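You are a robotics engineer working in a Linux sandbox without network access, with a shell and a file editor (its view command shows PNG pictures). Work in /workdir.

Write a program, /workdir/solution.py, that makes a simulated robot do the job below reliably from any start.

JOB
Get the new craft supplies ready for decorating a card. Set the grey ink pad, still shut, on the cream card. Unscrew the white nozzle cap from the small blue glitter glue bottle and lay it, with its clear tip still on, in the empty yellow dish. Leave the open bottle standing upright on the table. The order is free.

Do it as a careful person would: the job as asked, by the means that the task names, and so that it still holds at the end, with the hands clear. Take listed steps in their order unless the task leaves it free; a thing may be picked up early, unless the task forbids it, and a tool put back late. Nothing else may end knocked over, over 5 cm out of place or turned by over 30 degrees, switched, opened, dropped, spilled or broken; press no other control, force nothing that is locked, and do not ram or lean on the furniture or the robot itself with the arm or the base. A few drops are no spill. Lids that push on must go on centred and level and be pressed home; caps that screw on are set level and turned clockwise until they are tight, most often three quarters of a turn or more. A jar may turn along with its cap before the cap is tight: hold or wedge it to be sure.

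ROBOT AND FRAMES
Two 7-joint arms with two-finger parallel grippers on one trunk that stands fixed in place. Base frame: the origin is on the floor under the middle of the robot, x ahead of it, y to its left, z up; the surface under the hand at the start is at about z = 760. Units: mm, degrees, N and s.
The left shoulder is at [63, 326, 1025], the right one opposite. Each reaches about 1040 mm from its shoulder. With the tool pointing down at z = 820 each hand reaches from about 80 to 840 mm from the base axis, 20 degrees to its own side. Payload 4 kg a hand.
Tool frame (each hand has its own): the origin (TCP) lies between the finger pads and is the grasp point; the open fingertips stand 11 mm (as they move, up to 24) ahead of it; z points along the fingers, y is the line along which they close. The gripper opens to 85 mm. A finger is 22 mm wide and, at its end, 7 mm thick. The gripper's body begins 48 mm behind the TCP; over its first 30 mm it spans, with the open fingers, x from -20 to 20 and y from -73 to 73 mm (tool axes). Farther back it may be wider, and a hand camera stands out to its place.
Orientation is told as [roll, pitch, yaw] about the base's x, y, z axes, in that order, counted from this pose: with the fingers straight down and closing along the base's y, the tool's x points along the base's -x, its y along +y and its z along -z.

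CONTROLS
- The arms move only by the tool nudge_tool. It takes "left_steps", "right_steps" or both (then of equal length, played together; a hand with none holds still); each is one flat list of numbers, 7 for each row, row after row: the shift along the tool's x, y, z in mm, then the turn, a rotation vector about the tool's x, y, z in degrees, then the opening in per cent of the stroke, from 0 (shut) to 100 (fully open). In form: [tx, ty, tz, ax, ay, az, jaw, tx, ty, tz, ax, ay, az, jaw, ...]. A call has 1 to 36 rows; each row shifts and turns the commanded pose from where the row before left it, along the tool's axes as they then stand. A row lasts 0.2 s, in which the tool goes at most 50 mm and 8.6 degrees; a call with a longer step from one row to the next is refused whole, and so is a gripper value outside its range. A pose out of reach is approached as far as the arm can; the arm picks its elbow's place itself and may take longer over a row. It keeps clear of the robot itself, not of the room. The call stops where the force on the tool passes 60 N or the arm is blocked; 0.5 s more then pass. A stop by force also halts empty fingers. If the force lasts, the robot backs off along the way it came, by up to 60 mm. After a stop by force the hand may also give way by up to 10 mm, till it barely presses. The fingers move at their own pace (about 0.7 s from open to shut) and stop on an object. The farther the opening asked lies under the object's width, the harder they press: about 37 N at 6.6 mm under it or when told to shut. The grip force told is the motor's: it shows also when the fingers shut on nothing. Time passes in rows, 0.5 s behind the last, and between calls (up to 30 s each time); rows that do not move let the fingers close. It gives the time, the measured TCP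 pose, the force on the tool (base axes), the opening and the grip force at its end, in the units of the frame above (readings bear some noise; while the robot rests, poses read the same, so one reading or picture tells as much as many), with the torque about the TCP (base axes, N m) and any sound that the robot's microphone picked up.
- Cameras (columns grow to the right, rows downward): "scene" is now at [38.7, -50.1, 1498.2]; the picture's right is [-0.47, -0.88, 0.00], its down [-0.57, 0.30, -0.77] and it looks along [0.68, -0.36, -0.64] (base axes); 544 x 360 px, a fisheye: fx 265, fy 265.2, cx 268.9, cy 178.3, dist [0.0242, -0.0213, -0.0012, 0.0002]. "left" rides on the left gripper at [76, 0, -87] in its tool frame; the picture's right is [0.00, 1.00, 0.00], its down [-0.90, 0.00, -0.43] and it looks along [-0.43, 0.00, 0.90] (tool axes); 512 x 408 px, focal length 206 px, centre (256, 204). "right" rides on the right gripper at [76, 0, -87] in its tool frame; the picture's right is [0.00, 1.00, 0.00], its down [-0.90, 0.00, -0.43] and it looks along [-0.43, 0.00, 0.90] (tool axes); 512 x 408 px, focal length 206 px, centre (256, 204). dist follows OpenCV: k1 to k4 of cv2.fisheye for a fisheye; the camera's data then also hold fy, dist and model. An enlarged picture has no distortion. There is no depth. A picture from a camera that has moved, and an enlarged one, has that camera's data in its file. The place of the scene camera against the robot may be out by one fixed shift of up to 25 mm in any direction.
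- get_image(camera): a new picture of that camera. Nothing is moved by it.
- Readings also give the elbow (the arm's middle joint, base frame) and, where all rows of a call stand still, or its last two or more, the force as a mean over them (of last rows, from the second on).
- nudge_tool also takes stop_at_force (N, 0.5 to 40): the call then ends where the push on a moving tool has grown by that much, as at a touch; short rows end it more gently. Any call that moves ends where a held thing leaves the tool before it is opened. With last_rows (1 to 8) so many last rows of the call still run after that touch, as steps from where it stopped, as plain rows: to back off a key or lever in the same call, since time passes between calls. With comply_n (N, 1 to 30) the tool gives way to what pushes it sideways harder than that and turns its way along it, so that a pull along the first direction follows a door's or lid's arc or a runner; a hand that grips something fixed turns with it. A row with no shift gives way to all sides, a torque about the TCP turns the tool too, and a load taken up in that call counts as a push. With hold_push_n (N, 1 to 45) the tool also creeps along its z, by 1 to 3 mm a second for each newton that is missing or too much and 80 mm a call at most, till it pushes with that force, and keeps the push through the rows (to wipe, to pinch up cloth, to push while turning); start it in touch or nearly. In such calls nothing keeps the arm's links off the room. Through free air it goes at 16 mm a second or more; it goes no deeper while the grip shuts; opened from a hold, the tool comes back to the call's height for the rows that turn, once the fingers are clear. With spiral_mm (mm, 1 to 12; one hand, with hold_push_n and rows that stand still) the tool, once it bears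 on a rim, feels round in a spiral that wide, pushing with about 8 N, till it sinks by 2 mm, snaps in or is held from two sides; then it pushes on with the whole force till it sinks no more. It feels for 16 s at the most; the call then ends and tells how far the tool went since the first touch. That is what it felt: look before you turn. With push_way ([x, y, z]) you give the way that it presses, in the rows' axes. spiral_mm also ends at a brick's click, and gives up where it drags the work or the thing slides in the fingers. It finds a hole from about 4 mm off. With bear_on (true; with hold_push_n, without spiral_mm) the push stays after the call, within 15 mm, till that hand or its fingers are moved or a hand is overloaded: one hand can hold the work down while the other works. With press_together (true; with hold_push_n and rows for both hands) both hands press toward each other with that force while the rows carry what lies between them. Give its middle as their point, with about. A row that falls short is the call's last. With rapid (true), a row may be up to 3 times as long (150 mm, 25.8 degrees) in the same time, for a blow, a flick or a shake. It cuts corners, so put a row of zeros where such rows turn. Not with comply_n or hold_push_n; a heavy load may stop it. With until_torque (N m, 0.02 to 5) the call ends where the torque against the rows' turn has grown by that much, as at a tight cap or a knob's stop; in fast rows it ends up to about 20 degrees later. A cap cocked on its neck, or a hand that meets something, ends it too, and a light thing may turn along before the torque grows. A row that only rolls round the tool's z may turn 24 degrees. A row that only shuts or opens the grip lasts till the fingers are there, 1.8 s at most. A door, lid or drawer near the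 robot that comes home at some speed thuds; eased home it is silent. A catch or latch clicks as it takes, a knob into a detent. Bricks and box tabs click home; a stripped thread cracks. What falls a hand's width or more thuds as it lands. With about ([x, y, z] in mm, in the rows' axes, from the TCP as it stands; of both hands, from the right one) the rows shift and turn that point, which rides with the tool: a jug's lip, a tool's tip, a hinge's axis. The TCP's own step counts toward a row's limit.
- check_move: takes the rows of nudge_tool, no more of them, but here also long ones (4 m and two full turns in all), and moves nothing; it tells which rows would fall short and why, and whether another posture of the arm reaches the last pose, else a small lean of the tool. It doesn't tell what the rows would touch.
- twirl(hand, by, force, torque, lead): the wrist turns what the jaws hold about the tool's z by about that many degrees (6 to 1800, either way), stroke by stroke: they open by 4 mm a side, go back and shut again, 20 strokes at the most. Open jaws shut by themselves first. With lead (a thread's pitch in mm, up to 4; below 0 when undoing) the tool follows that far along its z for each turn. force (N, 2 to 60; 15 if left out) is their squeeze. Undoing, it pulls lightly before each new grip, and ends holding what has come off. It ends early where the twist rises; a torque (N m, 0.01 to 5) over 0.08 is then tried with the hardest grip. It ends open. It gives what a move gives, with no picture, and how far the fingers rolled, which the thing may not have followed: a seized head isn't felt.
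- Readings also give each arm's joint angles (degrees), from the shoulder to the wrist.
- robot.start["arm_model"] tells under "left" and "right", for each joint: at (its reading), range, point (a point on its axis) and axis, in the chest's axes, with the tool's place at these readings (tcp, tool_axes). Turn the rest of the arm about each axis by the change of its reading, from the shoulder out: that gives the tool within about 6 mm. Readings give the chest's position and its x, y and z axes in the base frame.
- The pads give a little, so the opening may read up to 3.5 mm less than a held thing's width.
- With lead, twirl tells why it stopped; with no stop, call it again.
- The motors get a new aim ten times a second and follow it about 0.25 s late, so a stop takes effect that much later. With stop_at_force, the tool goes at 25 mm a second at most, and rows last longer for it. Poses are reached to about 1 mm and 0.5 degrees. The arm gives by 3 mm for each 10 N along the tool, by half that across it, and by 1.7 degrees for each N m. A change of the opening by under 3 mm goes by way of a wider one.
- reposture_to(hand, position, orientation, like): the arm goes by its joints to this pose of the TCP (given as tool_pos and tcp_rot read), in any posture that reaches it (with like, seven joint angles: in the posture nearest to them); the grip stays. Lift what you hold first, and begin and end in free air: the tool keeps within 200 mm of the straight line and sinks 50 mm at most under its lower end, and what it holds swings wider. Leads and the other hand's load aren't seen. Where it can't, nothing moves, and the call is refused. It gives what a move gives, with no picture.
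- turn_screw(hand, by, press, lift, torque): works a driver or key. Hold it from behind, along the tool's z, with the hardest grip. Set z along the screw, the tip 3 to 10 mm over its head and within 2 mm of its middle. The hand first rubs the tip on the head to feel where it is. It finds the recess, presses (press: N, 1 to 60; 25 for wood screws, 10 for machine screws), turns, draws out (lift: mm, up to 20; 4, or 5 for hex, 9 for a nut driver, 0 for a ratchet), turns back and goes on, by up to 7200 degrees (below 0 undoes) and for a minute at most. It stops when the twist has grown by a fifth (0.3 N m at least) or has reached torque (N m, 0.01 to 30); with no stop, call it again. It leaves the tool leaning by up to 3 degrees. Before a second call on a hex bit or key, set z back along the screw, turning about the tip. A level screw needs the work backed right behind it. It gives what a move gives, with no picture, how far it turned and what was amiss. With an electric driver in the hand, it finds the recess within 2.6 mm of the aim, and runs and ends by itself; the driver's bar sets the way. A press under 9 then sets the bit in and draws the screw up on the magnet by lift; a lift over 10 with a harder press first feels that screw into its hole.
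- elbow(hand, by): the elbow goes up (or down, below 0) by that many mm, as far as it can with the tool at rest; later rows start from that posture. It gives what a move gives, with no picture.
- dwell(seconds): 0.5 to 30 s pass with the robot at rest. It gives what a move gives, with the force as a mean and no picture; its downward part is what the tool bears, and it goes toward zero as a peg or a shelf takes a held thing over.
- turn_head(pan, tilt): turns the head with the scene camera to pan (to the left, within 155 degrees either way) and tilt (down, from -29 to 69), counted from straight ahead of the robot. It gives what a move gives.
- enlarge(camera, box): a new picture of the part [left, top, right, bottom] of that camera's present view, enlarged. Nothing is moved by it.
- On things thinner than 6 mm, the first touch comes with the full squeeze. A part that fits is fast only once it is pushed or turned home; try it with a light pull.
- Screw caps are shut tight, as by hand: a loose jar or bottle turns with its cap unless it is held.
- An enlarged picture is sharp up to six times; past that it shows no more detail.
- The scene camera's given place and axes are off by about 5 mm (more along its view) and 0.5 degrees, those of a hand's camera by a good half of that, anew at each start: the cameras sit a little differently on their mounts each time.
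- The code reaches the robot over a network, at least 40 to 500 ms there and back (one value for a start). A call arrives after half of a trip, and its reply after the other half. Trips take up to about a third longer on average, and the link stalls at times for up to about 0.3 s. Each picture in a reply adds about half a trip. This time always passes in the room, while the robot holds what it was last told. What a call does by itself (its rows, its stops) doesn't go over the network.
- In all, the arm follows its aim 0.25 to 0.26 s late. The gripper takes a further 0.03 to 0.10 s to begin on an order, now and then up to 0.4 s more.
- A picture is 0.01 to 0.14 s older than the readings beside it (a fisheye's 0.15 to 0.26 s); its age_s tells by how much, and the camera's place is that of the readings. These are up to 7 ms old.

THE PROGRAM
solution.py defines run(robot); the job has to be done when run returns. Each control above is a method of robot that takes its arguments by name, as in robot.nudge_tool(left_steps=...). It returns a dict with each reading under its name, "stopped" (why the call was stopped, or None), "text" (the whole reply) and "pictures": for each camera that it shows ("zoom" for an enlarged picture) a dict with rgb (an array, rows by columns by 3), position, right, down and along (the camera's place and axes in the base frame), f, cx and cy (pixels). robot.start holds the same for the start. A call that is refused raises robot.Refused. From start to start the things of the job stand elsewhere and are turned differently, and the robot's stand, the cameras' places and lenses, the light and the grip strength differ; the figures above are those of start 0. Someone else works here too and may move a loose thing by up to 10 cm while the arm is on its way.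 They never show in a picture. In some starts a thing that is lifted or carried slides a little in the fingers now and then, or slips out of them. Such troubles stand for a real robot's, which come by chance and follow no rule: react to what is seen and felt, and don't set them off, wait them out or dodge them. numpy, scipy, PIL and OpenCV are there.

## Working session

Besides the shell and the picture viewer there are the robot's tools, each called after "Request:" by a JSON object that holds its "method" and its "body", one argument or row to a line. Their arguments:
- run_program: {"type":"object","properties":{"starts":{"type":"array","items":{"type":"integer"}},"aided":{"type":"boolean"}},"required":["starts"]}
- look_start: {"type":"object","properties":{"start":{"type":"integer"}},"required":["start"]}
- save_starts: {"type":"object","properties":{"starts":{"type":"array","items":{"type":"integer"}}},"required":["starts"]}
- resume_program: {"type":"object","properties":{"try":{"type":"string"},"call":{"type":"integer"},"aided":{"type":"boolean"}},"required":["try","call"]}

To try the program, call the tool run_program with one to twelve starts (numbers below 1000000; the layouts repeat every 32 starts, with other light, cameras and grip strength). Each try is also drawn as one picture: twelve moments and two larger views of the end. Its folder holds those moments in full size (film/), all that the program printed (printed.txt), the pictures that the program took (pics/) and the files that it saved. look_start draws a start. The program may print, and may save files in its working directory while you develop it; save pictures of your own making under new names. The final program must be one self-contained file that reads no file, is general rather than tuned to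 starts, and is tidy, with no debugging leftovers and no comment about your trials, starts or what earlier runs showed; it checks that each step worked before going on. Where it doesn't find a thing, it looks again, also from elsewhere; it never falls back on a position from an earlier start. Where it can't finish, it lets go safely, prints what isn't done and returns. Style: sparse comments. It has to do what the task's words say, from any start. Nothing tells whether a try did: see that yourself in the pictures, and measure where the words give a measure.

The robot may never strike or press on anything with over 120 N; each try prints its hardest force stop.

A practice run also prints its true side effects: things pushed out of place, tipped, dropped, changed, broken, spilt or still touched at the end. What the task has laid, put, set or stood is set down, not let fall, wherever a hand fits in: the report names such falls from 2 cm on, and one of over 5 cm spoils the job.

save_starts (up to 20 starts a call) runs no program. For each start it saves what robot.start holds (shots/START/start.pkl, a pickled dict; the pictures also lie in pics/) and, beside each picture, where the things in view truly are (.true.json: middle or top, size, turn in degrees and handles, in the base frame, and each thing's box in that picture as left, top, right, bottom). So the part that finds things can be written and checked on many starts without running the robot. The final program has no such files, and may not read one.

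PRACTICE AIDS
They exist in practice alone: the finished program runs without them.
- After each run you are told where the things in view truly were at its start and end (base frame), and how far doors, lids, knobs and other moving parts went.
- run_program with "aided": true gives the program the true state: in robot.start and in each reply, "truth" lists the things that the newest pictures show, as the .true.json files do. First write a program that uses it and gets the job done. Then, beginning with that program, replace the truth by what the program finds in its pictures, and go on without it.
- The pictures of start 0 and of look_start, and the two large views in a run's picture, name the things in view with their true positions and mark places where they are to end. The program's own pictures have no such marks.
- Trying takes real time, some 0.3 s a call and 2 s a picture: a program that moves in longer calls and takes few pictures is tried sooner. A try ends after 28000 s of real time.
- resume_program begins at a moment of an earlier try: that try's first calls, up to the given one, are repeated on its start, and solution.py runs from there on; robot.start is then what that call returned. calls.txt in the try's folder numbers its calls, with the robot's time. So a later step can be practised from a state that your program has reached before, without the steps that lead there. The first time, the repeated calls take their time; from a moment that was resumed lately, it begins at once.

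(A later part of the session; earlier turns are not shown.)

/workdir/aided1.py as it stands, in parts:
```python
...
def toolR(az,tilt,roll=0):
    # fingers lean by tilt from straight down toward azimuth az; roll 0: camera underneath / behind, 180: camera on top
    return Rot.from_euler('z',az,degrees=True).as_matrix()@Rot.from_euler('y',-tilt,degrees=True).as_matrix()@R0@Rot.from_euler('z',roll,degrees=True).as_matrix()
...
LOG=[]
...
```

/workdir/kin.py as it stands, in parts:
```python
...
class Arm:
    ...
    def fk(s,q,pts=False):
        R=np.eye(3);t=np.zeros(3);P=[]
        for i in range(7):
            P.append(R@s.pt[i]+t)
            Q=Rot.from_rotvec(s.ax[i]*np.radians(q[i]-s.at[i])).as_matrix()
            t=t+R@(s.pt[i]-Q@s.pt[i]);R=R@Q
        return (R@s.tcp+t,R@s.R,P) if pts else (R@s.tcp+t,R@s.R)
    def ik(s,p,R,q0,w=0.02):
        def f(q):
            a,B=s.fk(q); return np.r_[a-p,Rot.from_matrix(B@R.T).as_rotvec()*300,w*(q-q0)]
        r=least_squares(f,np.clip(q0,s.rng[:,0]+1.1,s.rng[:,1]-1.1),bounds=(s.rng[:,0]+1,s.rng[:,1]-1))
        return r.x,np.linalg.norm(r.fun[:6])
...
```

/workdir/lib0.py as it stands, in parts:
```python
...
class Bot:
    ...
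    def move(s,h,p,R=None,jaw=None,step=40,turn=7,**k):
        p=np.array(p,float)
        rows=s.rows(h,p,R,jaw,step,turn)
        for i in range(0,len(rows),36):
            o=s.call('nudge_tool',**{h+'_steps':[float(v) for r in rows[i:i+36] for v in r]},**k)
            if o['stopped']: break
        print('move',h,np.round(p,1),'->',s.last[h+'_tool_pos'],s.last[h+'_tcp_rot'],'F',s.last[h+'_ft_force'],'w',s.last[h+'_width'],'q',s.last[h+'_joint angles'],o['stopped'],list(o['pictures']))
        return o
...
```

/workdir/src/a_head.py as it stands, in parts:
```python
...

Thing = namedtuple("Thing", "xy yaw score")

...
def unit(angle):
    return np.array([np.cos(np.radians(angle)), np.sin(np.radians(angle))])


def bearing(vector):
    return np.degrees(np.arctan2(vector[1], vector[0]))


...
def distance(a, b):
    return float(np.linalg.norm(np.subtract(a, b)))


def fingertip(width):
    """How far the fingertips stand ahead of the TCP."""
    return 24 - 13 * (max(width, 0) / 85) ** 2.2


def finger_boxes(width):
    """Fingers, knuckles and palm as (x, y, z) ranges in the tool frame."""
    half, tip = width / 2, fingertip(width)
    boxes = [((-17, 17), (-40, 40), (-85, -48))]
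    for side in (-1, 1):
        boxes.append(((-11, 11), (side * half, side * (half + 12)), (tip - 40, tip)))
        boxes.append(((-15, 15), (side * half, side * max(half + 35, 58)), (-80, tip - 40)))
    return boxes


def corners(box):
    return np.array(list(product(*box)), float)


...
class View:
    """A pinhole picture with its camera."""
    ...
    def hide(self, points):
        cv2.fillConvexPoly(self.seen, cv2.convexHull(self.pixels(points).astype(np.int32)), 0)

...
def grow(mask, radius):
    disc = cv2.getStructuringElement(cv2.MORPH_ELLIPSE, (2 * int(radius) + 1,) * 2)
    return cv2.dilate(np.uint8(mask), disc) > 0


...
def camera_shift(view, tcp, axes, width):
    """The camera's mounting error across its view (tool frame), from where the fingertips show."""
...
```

View /workdir/tmp/a.png

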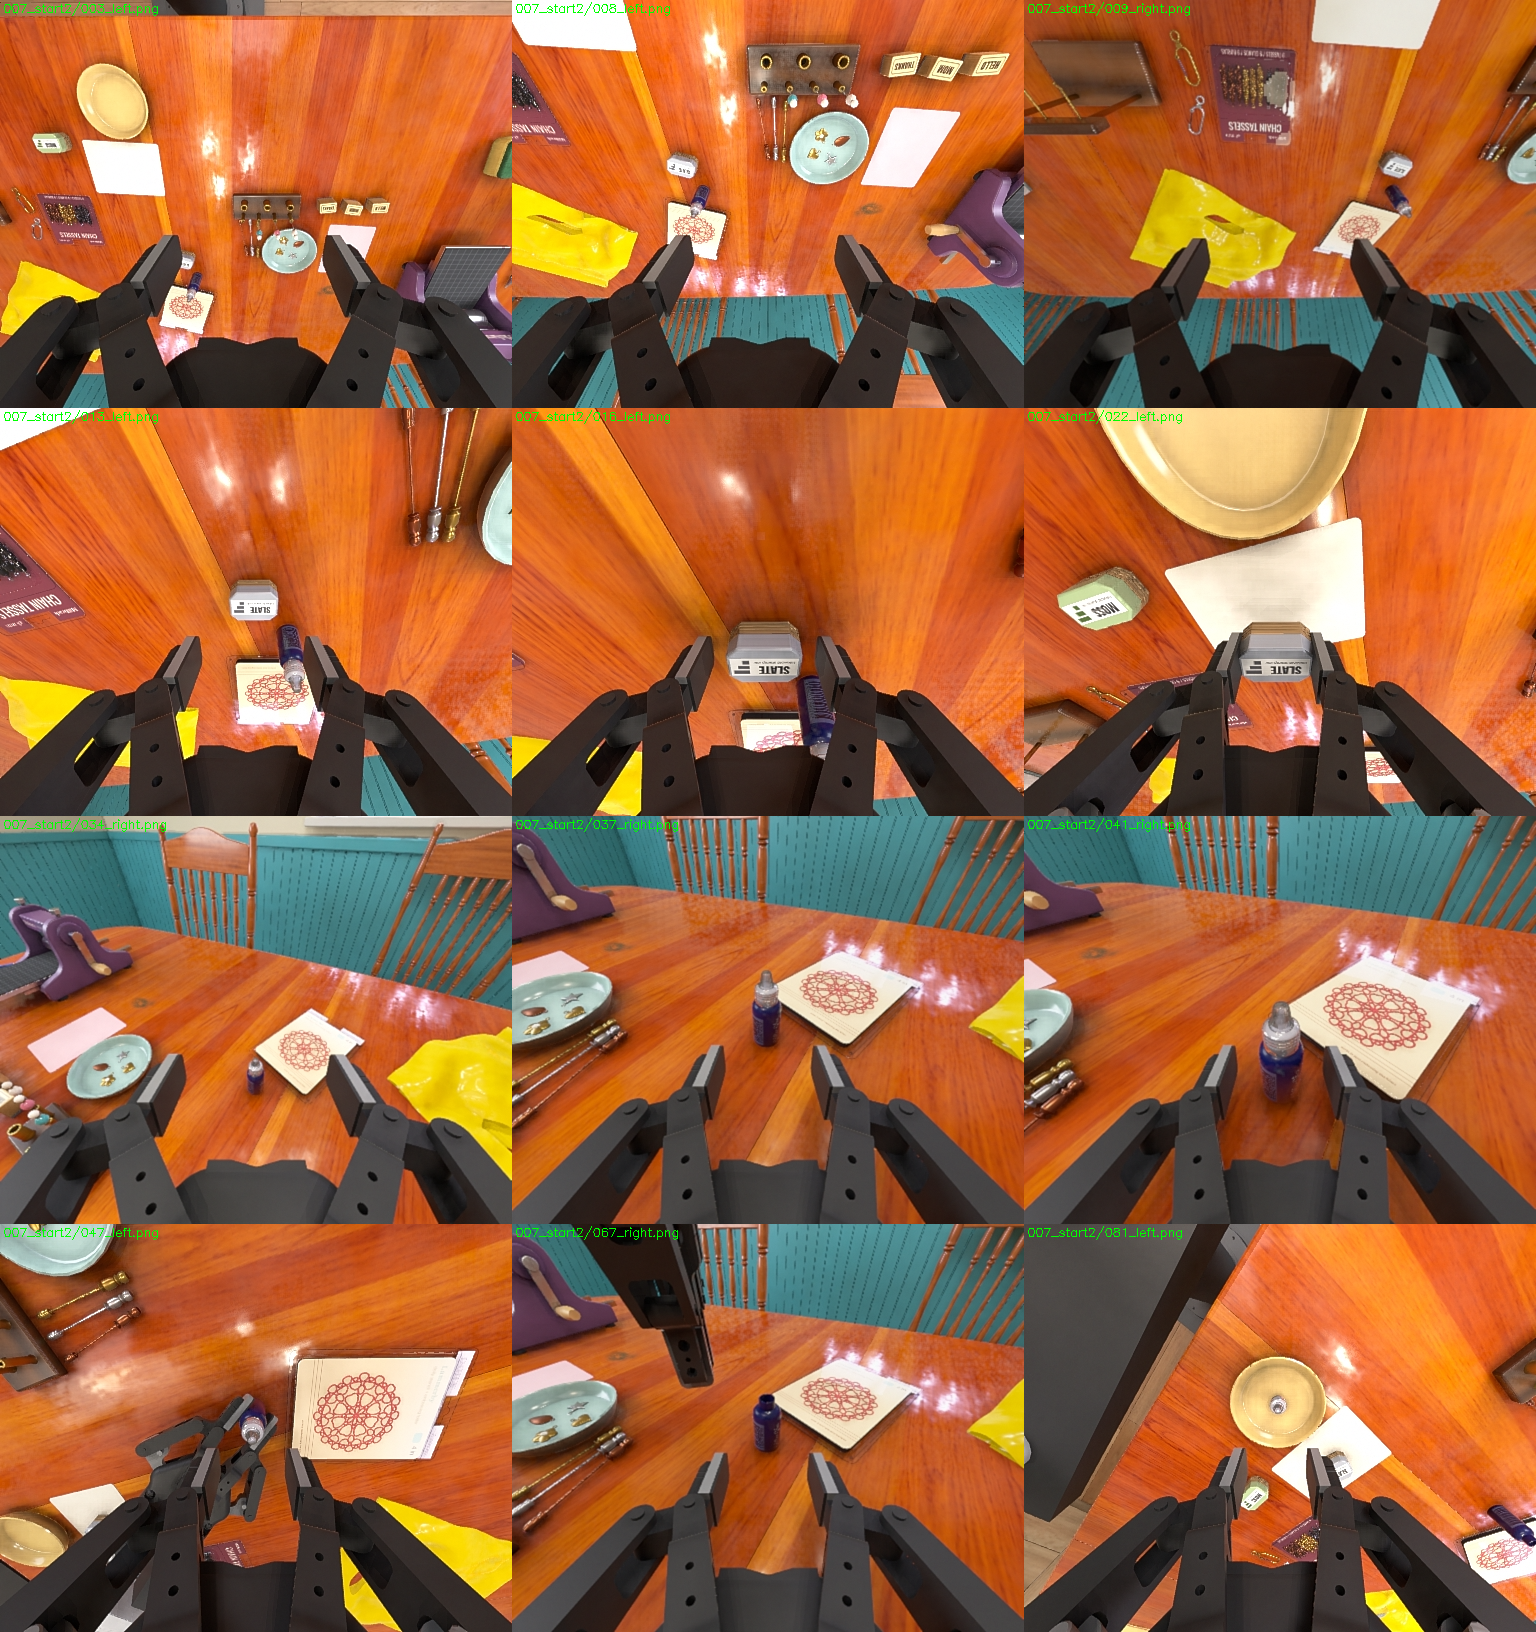

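```bash
cd /workdir && tail -n 14 solution.py; cat runs/009_start2/printed.txt | cut -c1-230 | tail -20; echo; tail -n 14 runs/008_start2/solution.py;  cat runs/008_start2/printed.txt | cut -c1-230 | tail; python - <<'E'
import pickle,numpy as np
for s in range(32):
    d=pickle.load(open(f'shots/{s}/start.pkl','rb'))
    print(s,np.round(d['left_tool_pos']),np.round(d['left_tcp_rot']),np.round(d['left_joint angles']),'|',np.round(d['right_tool_pos']),np.round(d['right_tcp_rot']),np.round(d['right_joint angles']))
print(d['arm_model']['left']['range'])
E
```

```text
    return b.r.enlarge(camera=cam,box=[int(u-half),int(v-half),int(u+half),int(v+half)])
def show(o,names=('glue','cap')):
    for t in o.get('truth',[]):
        if any(n in t['name'] for n in names): print('   T',t['name'],t.get('centre'),t.get('yaw'),t.get('tilt'),t.get('foot_top_z'))
def run(robot):
    b=Bot(robot); L=[]
    b.move('left',[680,180,930],toolR(0,0))
    b.call('reposture_to',hand='right',position=[600,-100,980],orientation=list(R2rpy(toolR(45,75,180))),like=[25,60,0,100,0,-55,0])
    b.move('right',[590,-40,960],toolR(60,100,180))
    for az,jaw in ((65,65),(-25,65),(-25,30),(-25,100)):
        b.move('left',[680,180,930],toolR(az,0),jaw=jaw); b.grip('left',jaw)
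        pic=zoom(b,'right',[680,180,1020],100)['pictures']['zoom']
        L.append((pic,b.pose('left')))
    pickle.dump(L,open('log.pkl','wb'))
move left [680. 180. 930.] -> [679.0, 178.5, 932.0] [0.0, 0.0, 0.0] F [0.2, 0.9, 0.1] w 85.3 q [1.1, 55.4, -37.7, 47.0, 30.4, 84.8, 152.2] None []
move right [590. -40. 960.] -> [591.4, -40.8, 960.9] [-179.3, 80.0, 60.4] F [0.1, -0.5, -0.2] w 85.2 q [-15.5, 67.1, -26.5, 115.9, 63.9, -78.5, 11.1] None []
move left [680. 180. 930.] -> [681.4, 182.0, 927.5] [0.1, -0.1, 65.0] F [0.3, 0.3, 0.2] w 55.2 q [4.6, 53.7, -25.0, 47.2, 20.2, 82.5, 92.1] None []
grip left 65 55.2 0.0 [-0.1, -0.4, 0.4]
move left [680. 180. 930.] -> [679.2, 179.8, 930.7] [-0.2, 0.0, -25.1] F [0.1, 0.2, -0.2] w 55.2 q [-0.6, 56.7, -43.3, 47.1, 34.9, 85.8, 175.5] None []
grip left 65 55.2 0.1 [0.2, 0.3, 1.2]
move left [680. 180. 930.] -> [680.5, 179.9, 930.3] [-0.2, 0.0, -25.0] F [-0.4, 0.5, 0.1] w 25.1 q [-0.5, 56.9, -43.2, 46.6, 34.8, 86.0, 175.6] None []
grip left 30 25.1 0.1 [0.2, -0.1, 0.6]
move left [680. 180. 930.] -> [679.8, 180.4, 929.6] [0.2, 0.0, -25.0] F [1.0, -0.7, 0.6] w 85.1 q [-0.4, 56.7, -43.0, 47.1, 35.1, 85.7, 175.3] None []
grip left 100 85.1 0.0 [-1.0, 0.1, -0.2]

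    return b.r.enlarge(camera=cam,box=[int(u-half),int(v-half),int(u+half),int(v+half)])
def show(o,names=('glue','cap')):
    for t in o.get('truth',[]):
        if any(n in t['name'] for n in names): print('   T',t['name'],t.get('centre'),t.get('yaw'),t.get('tilt'),t.get('foot_top_z'))
def run(robot):
    b=Bot(robot); L=[]
    b.move('left',[520,250,950],toolR(0,0))
    R=toolR(90,115.4,180)
    b.call('reposture_to',hand='right',position=[520,-130,1000],orientation=list(R2rpy(toolR(90,100,180))),like=[-20,60,0,100,80,-55,0])
    for az,jaw in ((0,65),(-90,65),(-90,30),(-90,100)):
        b.move('left',[520,250,950],toolR(az,0),jaw=jaw); b.grip('left',jaw)
        pic=robot.enlarge(camera='right',box=[156,80,356,260])['pictures']['zoom']
        L.append((pic,b.pose('left')))
    pickle.dump(L,open('log.pkl','wb'))
    b.call('reposture_to',hand='right',position=[520,-130,1000],orientation=list(R2rpy(toolR(90,100,180))),like=[-20,60,0,100,80,-55,0])
    ~~~~~~^^^^^^^^^^^^^^^^^^^^^^^^^^^^^^^^^^^^^^^^^^^^^^^^^^^^^^^^^^^^^^^^^^^^^^^^^^^^^^^^^^^^^^^^^^^^^^^^^^^^^^^^^^^^^^^^^^^^^^^^^^^^^^
  File "solution.py", line 14, in call
    o=getattr(s.r,name)(**k)
           ~~~~~~~~~~~~^^
Refused: it found no way there; nothing moved
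0 [ 479.  257. 1066.] [ 0. -0.  0.] [141. -44.  84.  86.  45.  98. 128.] | [ 509. -191. 1002.] [0. 0. 0.] [-13.  33. -51.  83.  26.  76. 141.]
1 [ 471.  272. 1035.] [ 0. -0.  0.] [138. -48.  81.  92.  48.  95. 125.] | [ 453.  -77. 1091.] [0. 0. 0.] [ 21.  23. -19.  71.   7.  87. 141.]
2 [482. 250. 994.] [0. 0. 0.] [-21.  26. -47.  92.  20.  71. 151.] | [ 505. -201. 1018.] [0. 0. 0.] [-13.  29. -47.  82.  22.  78. 145.]
3 [ 466.  279. 1092.] [0. 0. 0.] [ -7.  14. -19.  82.   5.  84. 168.] | [ 443. -124. 1080.] [0. 0. 0.] [  7.  20. -31.  79.  10.  84. 142.]
4 [ 472.  270. 1011.] [ 0. -0.  0.] [-36.  33. -70.  92.  31.  78. 141.] | [ 526. -135. 1001.] [-0.  0.  0.] [  2.  33. -35.  76.  19.  77. 142.]
5 [ 496.  221. 1056.] [0. 0. 0.] [ -2.  21. -24.  80.   9.  80. 158.] | [ 503. -207. 1003.] [ 0. -0. -0.] [-16.  31. -51.  85.  24.  76. 143.]
6 [ 444.  121. 1072.] [0. 0. 0.] [  8.  20. -30.  80.  10.  83. 142.] | [ 485. -245.  997.] [ 0. -0. -0.] [-25.  29. -56.  91.  25.  73. 145.]
7 [ 436.  148. 1080.] [0. 0. 0.] [-12.  23. -56.  82.  19.  85. 136.] | [ 505. -200. 1040.] [0. 0. 0.] [-15.  30. -53.  79.  24.  82. 143.]
8 [ 471.  271. 1018.] [0. 0. 0.] [-32.  27. -60.  91.  24.  76. 148.] | [ 423. -180. 1089.] [0. 0. 0.] [-12.  16. -46.  85.  12.  84. 146.]
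9 [ 406.  216. 1088.] [0. 0. 0.] [-12.  10. -36.  90.   6.  82. 156.] | [ 436. -145. 1094.] [0. 0. 0.] [  3.  17. -32.  80.   9.  85. 145.]
10 [ 484.  246. 1007.] [0. 0. 0.] [-22.  26. -49.  90.  20.  74. 150.] | [ 525. -139. 1001.] [0. 0. 0.] [  2.  33. -36.  76.  19.  77. 142.]
11 [ 475.  264. 1020.] [0. 0. 0.] [-26.  24. -51.  90.  20.  75. 152.] | [ 438. -140. 1084.] [0. 0. 0.] [ -3.  20. -42.  80.  13.  85. 141.]
12 [ 515.  358. 1031.] [ 0. -0.  0.] [  31.   26.   54.   85.  -21.   80. -156.] | [ 443. -124. 1075.] [0. 0. 0.] [  5.  20. -33.  80.  11.  83. 142.]
13 [ 549.  370. 1001.] [0. 0. 0.] [  30.   36.   62.   81.  -31.   81. -148.] | [ 513. -180. 1030.] [0. 0. 0.] [ -7.  30. -43.  78.  20.  80. 145.]
14 [ 507.  195. 1019.] [0. 0. 0.] [-14.  31. -51.  81.  24.  79. 142.] | [ 520. -158. 1026.] [0. 0. 0.] [ -1.  31. -37.  76.  18.  80. 145.]
15 [ 499.  380. 1012.] [0. 0. 0.] [  38.   32.   72.   90.  -31.   80. -143.] | [ 443. -126. 1053.] [0. 0. 0.] [  2.  22. -38.  83.  13.  80. 140.]
16 [ 505.  200. 1013.] [ 0. -0.  0.] [ -9.  28. -41.  83.  18.  76. 148.] | [ 496. -224. 1064.] [ 0. -0. -0.] [-24.  31. -64.  78.  28.  87. 142.]
17 [ 473.  268. 1010.] [0. 0. 0.] [-31.  28. -60.  92.  25.  75. 147.] | [ 504. -202. 1018.] [0. 0. 0.] [-16.  32. -54.  82.  26.  79. 142.]
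18 [473. 267. 999.] [0. 0. 0.] [-32.  30. -63.  93.  28.  74. 144.] | [ 504. -205. 1048.] [ 0. -0. -0.] [-18.  32. -59.  78.  27.  84. 141.]
19 [ 495.  223. 1039.] [0. 0. 0.] [-11.  24. -38.  82.  15.  78. 153.] | [ 447. -108. 1096.] [0. 0. 0.] [ 14.  20. -25.  74.   8.  87. 143.]
20 [539. 320. 993.] [0. 0. 0.] [-23.  31. -40.  82.  20.  74. 162.] | [ 422. -183. 1090.] [ 0. -0.  0.] [-14.  16. -47.  85.  12.  84. 146.]
21 [ 424.  176. 1079.] [0. 0. 0.] [ -1.  14. -31.  86.   7.  82. 150.] | [ 490. -236.  999.] [ 0. -0. -0.] [-25.  32. -60.  89.  28.  75. 142.]
22 [ 440.  132. 1074.] [0. 0. 0.] [  7.  19. -30.  81.   9.  82. 144.] | [ 462. -287. 1097.] [ 0. -0.  0.] [-41.  29. -77.  81.  28.  91. 146.]
23 [ 523.  358. 1093.] [ 0. -0. -0.] [  29.   26.   54.   73.  -21.   91. -158.] | [ 522. -152. 1006.] [0. 0. 0.] [ -1.  32. -38.  77.  20.  77. 143.]
24 [498. 218. 993.] [0. 0. 0.] [-26.  41. -74.  87.  40.  81. 130.] | [ 439. -135. 1092.] [0. 0. 0.] [  5.  18. -32.  79.  10.  86. 144.]
25 [ 532.  383. 1000.] [0. 0. 0.] [  23.   29.   47.   85.  -22.   76. -154.] | [ 431. -160. 1055.] [0. 0. 0.] [ -7.  19. -44.  88.  13.  79. 142.]
26 [ 491.  233. 1018.] [0. 0. 0.] [ -9.  23. -31.  87.  12.  74. 156.] | [ 445. -116. 1064.] [0. 0. 0.] [  5.  22. -35.  80.  12.  82. 140.]
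27 [ 492.  230. 1044.] [0. 0. 0.] [-17.  25. -46.  83.  18.  80. 150.] | [ 522. -152. 1037.] [0. 0. 0.] [ -2.  32. -41.  73.  20.  82. 143.]
28 [ 454.  298. 1091.] [ 0. -0.  0.] [  57.   21.   75.   87.  -20.   88. -162.] | [ 521. -156. 1020.] [0. 0. 0.] [ -2.  31. -39.  76.  19.  79. 144.]
29 [ 428.  168. 1062.] [0. 0. 0.] [ -5.  17. -39.  88.  11.  79. 146.] | [ 497. -221. 1053.] [ 0. -0. -0.] [-23.  32. -63.  80.  28.  85. 141.]
30 [ 455.  298. 1076.] [ 0. -0.  0.] [-42.  26. -71.  86.  24.  86. 151.] | [ 431. -160. 1084.] [0. 0. 0.] [ -7.  18. -44.  83.  13.  84. 143.]
31 [ 461.  288. 1044.] [0. 0. 0.] [134. -46.  80.  93.  46.  95. 128.] | [ 443. -125. 1084.] [0. 0. 0.] [  7.  20. -31.  79.  10.  84. 143.]
[[-175.0, 175.0], [-126.0, 126.0], [-175.0, 175.0], [2.0, 145.0], [-175.0, 175.0], [-117.0, 117.0], [-175.0, 175.0]]
```

```bash
cd /workdir && cat > tmp/k3.py <<'E'
import sys;sys.path.insert(0,'.')
from kin import *
np.set_printoptions(precision=0,suppress=True,linewidth=160)
d=pickle.load(open('shots/2/start.pkl','rb'))
A=Arm(d,'right');L=Arm(d,'left')
p,R,P=L.fk(L.at,True)
print(p);[print(x,(x-p)@R) for x in P]
def reach(arm,h,l,z,direction,sh,q0):
    for r in range(600,1100,5):
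        pp=np.r_[sh+r*np.array([np.cos(np.radians(direction)),np.sin(np.radians(direction))]),z]
        q,e=arm.ik(pp,toolR(h,l,180),np.array(q0,float),0.005)
        if e>1 : return r-5,q
        q0=q
for z in(786,832,880,950,1010):
    for h,l in((-25,0),(-25,10),(-25,20),(-25,30),(20,20)):
        r,q=reach(L,h,l,z,-25,np.array([63,326]),[-5,45,-40,60,25,80,-40])
        R=toolR(h,l,180);pp=np.r_[np.array([63,326])+r*np.array([np.cos(np.radians(-25)),np.sin(np.radians(-25))]),z]
        print(z,h,l,r,q,[round(np.linalg.norm(pp-R[:,2]*k-[63,326,1025])) for k in(280,300,320)])
for p,h,l in(([660,-360,1060],0,55),([620,-380,1060],0,45),([640,-400,1080],0,50)):
    print(A.ik(np.array(p,float),toolR(h,l,180),np.array([-7,13,-8,140,-4,-33,4.])))
for p,h,l in(([380,230,1010],0,0),([380,-50,1010],0,0),([600,-50,1010],0,20),([600,230,1010],0,20),([500,90,1010],0,10),([300,-100,1010],0,0)):
    print(L.ik(np.array(p,float),toolR(h,l,180),np.array([-5,25,-30,90,15,70,-35.])))
E
python tmp/k3.py
```

```text
[483. 250. 994.]
[ 60. 330. 896.] [423.  80.  97.]
[  58.  335. 1025.] [424.  85. -31.]
[ 142.  374. 1214.] [ 340.  124. -220.]
[ 226.  401. 1405.] [ 256.  152. -411.]
[ 396.  299. 1338.] [  87.   49. -344.]
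[ 483.  250. 1303.] [  -0.    0. -310.]
[ 483.  250. 1136.] [  -0.   -0. -142.]
786 -25 0 725 [ 27.  83.  73.   3. -72.  96.   1.] [726, 728, 730]
786 -25 10 780 [ 27.  84.  83.   3. -83.  86.   1.] [732, 730, 728]
786 -25 20 835 [ 27.  85.  99.   3. -99.  75.   0.] [740, 734, 728]
786 -25 30 885 [  27.   89. -173.    3.  174.   63.   -3.] [745, 735, 726]
786 20 20 800 [ 33.  85. 104.   3. -89.  82. -51.] [736, 732, 729]
832 -25 0 720 [ 27.  80.  85.   3. -85. 100.   1.] [725, 728, 731]
832 -25 10 775 [ 27.  80.  89.   3. -89.  89.   1.] [731, 730, 730]
832 -25 20 830 [ 27.  82.  96.   3. -96.  78.   1.] [738, 733, 729]
832 -25 30 880 [  27.   86. -173.    3.  174.   67.   -2.] [742, 733, 725]
832 20 20 795 [ 33.  82. 101.   3. -85.  86. -50.] [734, 732, 730]
880 -25 0 710 [ 27.  76.  77.   3. -77. 103.   1.] [723, 727, 731]
880 -25 10 765 [ 27.  76.  78.   3. -78.  93.   1.] [728, 729, 730]
880 -25 20 820 [ 27.  77.  77.   3. -77.  82.   1.] [734, 730, 727]
880 -25 30 875 [ 27.  80.  96.   3. -96.  70.   1.] [741, 734, 727]
880 20 20 785 [ 33.  77.  84.   3. -68.  89. -49.] [730, 729, 729]
950 -25 0 690 [ 27.  70.  74.   3. -73. 109.   1.] [720, 726, 732]
950 -25 10 745 [ 27.  70.  66.   3. -65.  98.   1.] [725, 727, 730]
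950 -25 20 805 [  28.   72.  106.    3. -106.   88.    0.] [734, 732, 731]
950 -25 30 860 [ 28.  74. 100.   3. -99.  76.   0.] [739, 734, 729]
950 20 20 770 [ 34.  73. 112.   3. -95.  95. -48.] [730, 731, 733]
1010 -25 0 670 [  28.   66.  109.    3. -108.  115.    0.] [721, 728, 736]
1010 -25 10 725 [ 28.  66.  97.   3. -95. 104.   1.] [725, 729, 734]
1010 -25 20 780 [ 27.  66.  58.   3. -57.  92.   1.] [728, 728, 729]
1010 -25 30 840 [ 28.  69.  90.   3. -90.  81.   1.] [736, 732, 729]
1010 20 20 745 [ 33.  67.  73.   3. -56.  99. -46.] [724, 727, 730]
(array([-18.,  15., -16., 114.,   0.,  -3.,   5.]), np.float64(0.01235566249017688))
(array([-21.,  11., -15., 110., -11.,  15.,  17.]), np.float64(0.015194026648819895))
(array([-34.,  13., -27., 109., -13.,  11.,  22.]), np.float64(0.023615764649476498))
(array([-11.,   8., -32., 106.,   5.,  67., -22.]), np.float64(0.005276819071425334))
(array([ 30.,  31., -33.,  77.,  17.,  77., -63.]), np.float64(0.006844629500313448))
(array([ 31.,  41., -23.,  59.,  31.,  70., -54.]), np.float64(0.008550791939155658))
(array([ -7.,  24., -29.,  89.,  23.,  52., -29.]), np.float64(0.0027454319990997127))
(array([ 11.,  25., -32.,  86.,  21.,  66., -47.]), np.float64(0.002995208741492241))
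(array([ 41.,  31., -34.,  77.,  17.,  77., -74.]), np.float64(0.008449377505919632))
```

```bash
cd /workdir && cat > src/c_hand.py <<'E'


# ---------------------------------------------------------------- hands

class Setback(Exception):
    """A step did not go as expected; the job goes on from a new look at the table."""


class Rig:
    """The robot and its latest readings."""

    def __init__(self, robot):
        self.robot, self.readings = robot, robot.start

    def call(self, control, **arguments):
        try:
            reply = getattr(self.robot, control)(**arguments)
        except self.robot.Refused as why:
            raise Setback(f"{control} was refused: {why}") from why
        if "left_tool_pos" in reply:
            self.readings = reply
        return reply


class Hand:
    def __init__(self, rig, side):
        self.rig, self.side = rig, side
        self.opening = STROKE
        self.shifts = []
        self.calibrate(rig.readings["pictures"][side])

    def read(self, name):
        return np.array(self.rig.readings[f"{self.side}_{name}"], float)

    @property
    def xyz(self):
        return self.read("tool_pos")

    @property
    def axes(self):
        return Rotation.from_euler("xyz", self.read("tcp_rot"), degrees=True).as_matrix() @ DOWN

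    @property
    def width(self):
        return float(self.read("width"))

    @property
    def pose(self):
        axes = self.axes
        heading = (bearing(axes[:2, 1]) + 270) % 360 - 180
        return make_pose(self.xyz, heading, np.degrees(np.arctan2(axes[:2, 2] @ unit(heading), -axes[2, 2])))

    def holds(self, width):
        return self.opening < width - 4 and abs(self.width - width) < 4

    def rows(self, poses, pace):
        rows, last, xyz, axes = [], self.pose, self.xyz, self.axes
        for pose in poses:
            count = int(max(distance(pose[:3], last[:3]) / pace, distance(pose[3:], last[3:]) / 7)) + 1
            for step in np.linspace(last, pose, count + 1)[1:]:
                turned = tool_axes(step)
                turn = Rotation.from_matrix(axes.T @ turned).as_rotvec(degrees=True)
                rows.append([*axes.T @ (step[:3] - xyz), *turn, 100 * self.opening / STROKE])
                xyz, axes = step[:3], turned
            last = pose
        return rows

    def nudge(self, rows, **limits):
        """Plays the rows and tells why they were stopped, if they were."""
        for first in range(0, len(rows), 36):
            steps = {f"{self.side}_steps": np.ravel(rows[first:first + 36]).tolist()}
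            stopped = self.rig.call("nudge_tool", **steps, **limits)["stopped"]
            if stopped:
                return stopped
        return None

    def feel(self, pose, force, pace=4):
        """Moves toward the pose and tells whether a touch ended the move."""
        return bool(self.nudge(self.rows([pose], pace), stop_at_force=force))

    def go(self, *poses, pace=40, **limits):
        stopped = self.nudge(self.rows(poses, pace), **limits)
        if stopped or distance(self.xyz, poses[-1][:3]) > 15:
            raise Setback(f"the {self.side} hand did not get there: {stopped or 'out of reach'}")

    def creep(self, pose):
        """A guarded move that ends precisely."""
        for _ in range(3):
            self.go(pose, pace=5, stop_at_force=7)
            if distance(self.xyz, pose[:3]) < 1:
                break

    def grip(self, opening):
        self.opening = float(np.clip(opening, 0, STROKE))
        self.nudge([[0, 0, 0, 0, 0, 0, 100 * self.opening / STROKE]])

    def take_posture(self, pose, joints):
        orientation = Rotation.from_matrix(tool_axes(pose) @ DOWN).as_euler("xyz", degrees=True)
        self.rig.call("reposture_to", hand=self.side, position=pose[:3].tolist(),
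                      orientation=orientation.tolist(), like=joints)
        if distance(self.xyz, pose[:3]) > 15:
            raise Setback(f"the {self.side} arm did not take its posture")

    def calibrate(self, picture):
        if self.width > STROKE - 2:
            shift, match = camera_shift(View(picture), self.xyz, self.axes, self.width)
            if match > 0.55:
                self.shifts.append(shift)

    def look(self):
        picture = self.rig.call("get_image", camera=self.side)["pictures"][self.side]
        self.calibrate(picture)
        view = View(picture, self.axes @ np.median(self.shifts or [np.zeros(3)], 0))
        for box in finger_boxes(self.width):
            view.hide(self.xyz + corners(box) @ self.axes.T)
        view.seen = np.uint8(~grow(view.seen == 0, 3))
        return view
E
python - <<'E'
import re
s=open('/workdir/src/a_head.py').read()
s=s.replace('''Thing = namedtuple''','''STROKE = 85.0
SHOULDERS = {"left": (63, 326, 1025), "right": (63, -326, 1025)}
WRIST_BACK, WRIST_REACH = 310.0, 714.0
DOWN = np.diag([-1.0, 1.0, -1.0])
# Wrist, side block, camera and camera module as (x, y, z) ranges in the tool frame.
WRIST_BOXES = [((-37, 37), (-37, 37), (-200, -100)), ((-46, 46), (-46, 46), (-350, -200)),
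               ((-53, -29), (-15, 15), (-118, -82)), ((63, 99), (-15, 15), (-114, -82)),
               ((35, 82), (-46, 46), (-165, -138))]

Thing = namedtuple''')
s=s.replace('''def fingertip(width):''','''def make_pose(xyz, heading=0.0, lean=0.0):
    """x, y, z, heading, lean: the fingers lean toward the heading, with the camera on the far side."""
    return np.array([*xyz, heading, lean], float)


def tool_axes(pose):
    return Rotation.from_euler("ZYZ", [pose[3], -pose[4], 180], degrees=True).as_matrix() @ DOWN


def shifted(pose, xy=(0, 0), up=0.0, back=0.0):
    return pose + [*(np.append(xy, up) - back * tool_axes(pose)[:, 2]), 0, 0]


def in_reach(side, pose):
    return distance(shifted(pose, back=WRIST_BACK)[:3], SHOULDERS[side]) < WRIST_REACH


def fingertip(width):''')
s=s.replace("(max(width, 0) / 85)","(max(width, 0) / STROKE)")
s=s.replace("    half, tip = width / 2, fingertip(width)\n\n    def outline","    half, tip = width / 2, fingertip(width) - 3\n\n    def outline")
open('/workdir/src/a_head.py','w').write(s)
E
cat > tmp/dev_collect.py <<'E'

import pickle
def run(robot):
    rig=Rig(robot);L,R=Hand(rig,'left'),Hand(rig,'right');LOG=[]
    R.take_posture(make_pose((640,-350,1030),10,65),[-10,25,-15,125,0,-35,5])
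    P=[make_pose((370,240,1010)),make_pose((370,-60,1010)),make_pose((590,-70,1010),0,20),make_pose((500,90,1010),0,10),make_pose((590,250,1010),0,20)]
    L.take_posture(P[0],[-11,8,-32,106,5,67,-22])
    print(R.read('joint angles'),L.read('joint angles'))
    for p in P:
        L.go(p);v=L.look();LOG.append(v.__dict__|dict(rgb=np.uint8(v.rgb)))
    print(np.round(L.shifts,1).tolist(),L.read('joint angles'))
    pickle.dump(LOG,open('views.pkl','wb'))
E
cat src/a_head.py src/b_find.py src/c_hand.py tmp/dev_collect.py > solution.py
python - <<'E'
import sys;sys.path.insert(0,'/workdir')
from lib0 import *
exec(open('/workdir/solution.py').read())
print(np.abs(tool_axes(make_pose((0,0,0),33,21))-toolR(33,21,180)).max())
E
sed -n 1,5p runs/007_start2/calls.txt
```

```text
2.220446049250313e-16
1 1.4 s nudge_tool
2 2.9 s reposture_to
3 3.0 s get_image
4 3.3 s get_image
5 5.1 s nudge_tool
```

Request:
{"method": "run_program", "body": {
  "starts": [0,4,5,6,7,9,12,15,22,28,30,31],
  "aided": true
}}

```text
start 0: the program ran to its end; ended at 27 s after 12 calls; force stops 0; side effects: none; picture: runs/010_start0/film.png
truly, at the start (base frame, mm): ink pad middle [680.0, 33.0, 769.0], turned -108.0 degrees; card blank middle [659.0, -60.0, 760.0], turned -93.0 degrees; glitter glue bottle middle [739.0, 52.0, 787.0], turned -32.0 degrees; sorting dish top [476.0, -32.0, 764.0], turned 132.0 degrees; ink pad lid middle [430.0, -150.0, 777.0], turned -90.0 degrees; tassel pack lid middle [572.0, -187.0, 769.0], turned to -0.0 degrees (shut 0.0, open 168.0); tassel chain middle [555.0, -204.0, 764.0], turned to 0.0 degrees (shut 0.0, open 75.0); tassel chain middle [555.0, -176.0, 764.0], turned to 0.0 degrees (shut 0.0, open 75.0); tassel chain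 middle [558.0, -195.0, 764.0], turned to 0.0 degrees (shut 0.0, open 75.0); tassel chain middle [556.0, -213.0, 764.0], turned to 0.0 degrees (shut 0.0, open 75.0); tassel chain middle [553.0, -222.0, 764.0], turned to 0.0 degrees (shut 0.0, open 75.0); tassel chain middle [557.0, -156.0, 764.0], turned to 0.0 degrees (shut 0.0, open 75.0); tassel chain middle [573.0, -204.0, 764.0], turned to 0.0 degrees (shut 0.0, open 75.0); tassel chain middle [574.0, -177.0, 764.0], turned to 0.0 degrees (shut 0.0, open 75.0); tassel chain middle [576.0, -186.0, 764.0], turned to 0.0 degrees (shut 0.0, open 75.0); tassel chain middle [577.0, -195.0, 764.0], turned to 0.0 degrees (shut 0.0, open 75.0)
truly, at the end (base frame, mm): ink pad middle [680.0, 33.0, 769.0], turned -108.0 degrees; card blank middle [659.0, -60.0, 760.0], turned -93.0 degrees; glitter glue bottle middle [739.0, 52.0, 787.0], turned -32.0 degrees; sorting dish top [476.0, -32.0, 764.0], turned 132.0 degrees; beaded stick pin middle [568.0, 257.0, 812.0], turned -90.0 degrees; beaded stick pin middle [567.0, 227.0, 812.0], turned -90.0 degrees; beaded stick pin middle [568.0, 197.0, 812.0], turned -90.0 degrees; stick pin stand middle [552.0, 212.0, 780.0], turned -90.0 degrees; flower charm middle [637.0, 252.0, 766.0], turned -61.0 degrees; rubber stamp middle [545.0, 325.0, 774.0], turned -84.0 degrees; leaf charm middle [644.0, 282.0, 765.0], turned -151.0 degrees; charm dish middle [655.0, 262.0, 770.0], turned -90.0 degrees; charm stand middle [558.0, -370.0, 826.0], turned -90.0 degrees; heart charm middle [665.0, 244.0, 765.0], turned 29.0 degrees; star charm middle [673.0, 272.0, 765.0], turned 119.0 degrees; stick pin blank middle [635.0, 196.0, 763.0], turned -90.0 degrees
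truly, parts that move: tassel pack lid turns from 0 (shut) to 168 (open) degrees: -0 at the start, -0 to -0 on the way, -0 at the end; tassel chain turns from 0 (shut) to 75 (open) degrees: 0 at the start, 0 to 0 on the way, 0 at the end; tassel chain turns from 0 (shut) to 75 (open) degrees: 0 at the start, 0 to 0 on the way, 0 at the end; tassel chain turns from 0 (shut) to 75 (open) degrees: 0 at the start, 0 to 0 on the way, 0 at the end; tassel chain turns from 0 (shut) to 75 (open) degrees: 0 at the start, 0 to 0 on the way, 0 at the end; tassel chain turns from 0 (shut) to 75 (open) degrees: 0 at the start, 0 to 0 on the way, 0 at the end; tassel chain turns from 0 (shut) to 75 (open) degrees: 0 at the start, 0 to 0 on the way, 0 at the end; tassel chain turns from 0 (shut) to 75 (open) degrees: 0 at the start, 0 to 0 on the way, 0 at the end
[-36.8  22.3 -30.1 126.6  24.4 -29.9  -3.5] [-10.1   5.9 -28.7 108.1   3.3  66.5 -19.7]
[[-0.1, 2.9, -0.1], [2.3, -3.6, 1.1]] [-10.5  22.8 -30.2  91.8  21.7  50.6 -27.1]

start 4: the program ran to its end; ended at 27 s after 12 calls; force stops 0; side effects: none; picture: runs/010_start4/film.png
truly, at the start (base frame, mm): ink pad middle [680.0, -17.0, 769.0], turned -108.0 degrees; card blank middle [426.0, -17.0, 760.0], turned 35.0 degrees; glitter glue bottle middle [739.0, 2.0, 787.0], turned -32.0 degrees; sorting dish top [399.0, 190.0, 764.0], turned -94.0 degrees; beaded stick pin middle [568.0, 207.0, 812.0], turned -90.0 degrees; beaded stick pin middle [568.0, 177.0, 812.0], turned -90.0 degrees; beaded stick pin middle [568.0, 147.0, 812.0], turned -90.0 degrees; tassel chain middle [561.0, -197.0, 764.0], turned to 0.0 degrees (shut 0.0, open 75.0); rubber stamp middle [545.0, 275.0, 774.0],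 turned -84.0 degrees; tassel chain middle [557.0, -206.0, 764.0], turned to 0.0 degrees (shut 0.0, open 75.0); ink pad lid middle [430.0, -200.0, 777.0], turned -90.0 degrees; tassel chain middle [579.0, -198.0, 764.0], turned to 0.0 degrees (shut 0.0, open 75.0); tassel chain middle [576.0, -207.0, 764.0], turned to 0.0 degrees (shut 0.0, open 75.0); rubber stamp middle [549.0, 323.0, 774.0], turned -98.0 degrees; tassel chain middle [555.0, -226.0, 764.0], turned to 0.0 degrees (shut 0.0, open 75.0); tassel chain middle [577.0, -216.0, 764.0], turned to 0.0 degrees (shut 0.0, open 75.0)
truly, at the end (base frame, mm): ink pad middle [680.0, -17.0, 769.0], turned -108.0 degrees; card blank middle [426.0, -17.0, 760.0], turned 35.0 degrees; glitter glue bottle middle [739.0, 2.0, 787.0], turned -32.0 degrees; sorting dish top [399.0, 190.0, 764.0], turned -94.0 degrees; beaded stick pin middle [568.0, 207.0, 812.0], turned -90.0 degrees; beaded stick pin middle [568.0, 177.0, 812.0], turned -90.0 degrees; beaded stick pin middle [568.0, 147.0, 812.0], turned -90.0 degrees; rubber stamp middle [545.0, 275.0, 774.0], turned -84.0 degrees; rubber stamp middle [549.0, 323.0, 774.0], turned -98.0 degrees; leaf charm middle [644.0, 232.0, 765.0], turned -151.0 degrees; flower charm middle [637.0, 202.0, 766.0], turned -61.0 degrees; charm dish middle [655.0, 212.0, 770.0], turned -90.0 degrees; stick pin stand middle [552.0, 162.0, 780.0], turned -90.0 degrees; star charm middle [673.0, 222.0, 765.0], turned 119.0 degrees; heart charm middle [665.0, 194.0, 765.0], turned 29.0 degrees; charm stand middle [558.0, -420.0, 826.0], turned -90.0 degrees
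truly, parts that move: tassel chain turns from 0 (shut) to 75 (open) degrees: 0 at the start, 0 to 0 on the way, 0 at the end; tassel chain turns from 0 (shut) to 75 (open) degrees: 0 at the start, 0 to 0 on the way, 0 at the end; tassel chain turns from 0 (shut) to 75 (open) degrees: 0 at the start, 0 to 0 on the way, 0 at the end; tassel chain turns from 0 (shut) to 75 (open) degrees: 0 at the start, 0 to 0 on the way, 0 at the end; tassel chain turns from 0 (shut) to 75 (open) degrees: 0 at the start, 0 to 0 on the way, 0 at the end; tassel chain turns from 0 (shut) to 75 (open) degrees: 0 at the start, 0 to 0 on the way, 0 at the end; tassel chain turns from 0 (shut) to 75 (open) degrees: 0 at the start, 0 to 0 on the way, 0 at the end; tassel chain turns from 0 (shut) to 75 (open) degrees: 0 at the start, 0 to 0 on the way, 0 at the end
[-36.   22.1 -29.4 126.7  23.9 -29.8  -3.4] [-14.    6.5 -32.9 107.8   3.8  66.8 -20.1]
[[1.8, -0.3, 0.9], [-0.6, -1.7, -0.3]] [-10.2  22.9 -29.8  92.3  21.3  49.9 -26.8]

start 5: the program ran to its end; ended at 28 s after 12 calls; force stops 0; side effects: none; picture: runs/010_start5/film.png
truly, at the start (base frame, mm): ink pad middle [680.0, 33.0, 769.0], turned -108.0 degrees; card blank middle [572.0, -62.0, 760.0], turned -82.0 degrees; glitter glue bottle middle [739.0, 52.0, 787.0], turned -32.0 degrees; sorting dish top [391.0, -46.0, 764.0], turned 114.0 degrees; beaded stick pin middle [568.0, 227.0, 812.0], turned -90.0 degrees; beaded stick pin middle [568.0, 197.0, 812.0], turned -90.0 degrees; beaded stick pin middle [568.0, 257.0, 812.0], turned -90.0 degrees; ink pad lid middle [430.0, -150.0, 777.0], turned -90.0 degrees; tassel chain middle [555.0, -204.0, 764.0], turned to 0.0 degrees (shut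 0.0, open 75.0); tassel chain middle [556.0, -213.0, 764.0], turned to 0.0 degrees (shut 0.0, open 75.0); tassel pack lid middle [572.0, -187.0, 769.0], turned to -0.0 degrees (shut 0.0, open 168.0); tassel chain middle [557.0, -185.0, 764.0], turned to 0.0 degrees (shut 0.0, open 75.0); tassel chain middle [555.0, -176.0, 764.0], turned to 0.0 degrees (shut 0.0, open 75.0); tassel chain middle [571.0, -223.0, 764.0], turned to 0.0 degrees (shut 0.0, open 75.0); tassel chain middle [573.0, -205.0, 764.0], turned to 0.0 degrees (shut 0.0, open 75.0); tassel chain middle [575.0, -214.0, 764.0], turned to 0.0 degrees (shut 0.0, open 75.0)
truly, at the end (base frame, mm): ink pad middle [680.0, 33.0, 769.0], turned -108.0 degrees; card blank middle [572.0, -62.0, 760.0], turned -82.0 degrees; glitter glue bottle middle [739.0, 52.0, 787.0], turned -32.0 degrees; sorting dish top [391.0, -46.0, 764.0], turned 114.0 degrees; beaded stick pin middle [568.0, 257.0, 812.0], turned -90.0 degrees; beaded stick pin middle [568.0, 227.0, 812.0], turned -90.0 degrees; beaded stick pin middle [568.0, 197.0, 812.0], turned -90.0 degrees; stick pin stand middle [552.0, 212.0, 780.0], turned -90.0 degrees; flower charm middle [637.0, 252.0, 766.0], turned -61.0 degrees; rubber stamp middle [545.0, 325.0, 774.0], turned -84.0 degrees; leaf charm middle [644.0, 282.0, 765.0], turned -151.0 degrees; charm dish middle [655.0, 262.0, 770.0], turned -90.0 degrees; charm stand middle [558.0, -370.0, 826.0], turned -90.0 degrees; heart charm middle [665.0, 244.0, 765.0], turned 29.0 degrees; star charm middle [673.0, 272.0, 765.0], turned 119.0 degrees; stick pin blank middle [635.0, 196.0, 763.0], turned -90.0 degrees
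truly, parts that move: tassel chain turns from 0 (shut) to 75 (open) degrees: 0 at the start, 0 to 0 on the way, 0 at the end; tassel chain turns from 0 (shut) to 75 (open) degrees: 0 at the start, 0 to 0 on the way, 0 at the end; tassel pack lid turns from 0 (shut) to 168 (open) degrees: -0 at the start, -0 to -0 on the way, -0 at the end; tassel chain turns from 0 (shut) to 75 (open) degrees: 0 at the start, 0 to 0 on the way, 0 at the end; tassel chain turns from 0 (shut) to 75 (open) degrees: 0 at the start, 0 to 0 on the way, 0 at the end; tassel chain turns from 0 (shut) to 75 (open) degrees: 0 at the start, 0 to 0 on the way, 0 at the end; tassel chain turns from 0 (shut) to 75 (open) degrees: 0 at the start, 0 to 0 on the way, 0 at the end; tassel chain turns from 0 (shut) to 75 (open) degrees: 0 at the start, 0 to 0 on the way, 0 at the end
[-35.9  22.1 -29.1 126.5  24.6 -29.8  -3.9] [ -8.3   5.9 -26.5 108.    2.7  66.7 -19. ]
[[-0.5, -2.0, -0.2], [-2.9, 1.0, -1.4], [-1.2, 0.9, -0.6], [-2.5, -0.3, -1.2]] [-10.2  22.2 -29.3  92.2  20.9  50.4 -26.5]

start 6: the program ran to its end; ended at 31 s after 12 calls; force stops 0; side effects: none; picture: runs/010_start6/film.png
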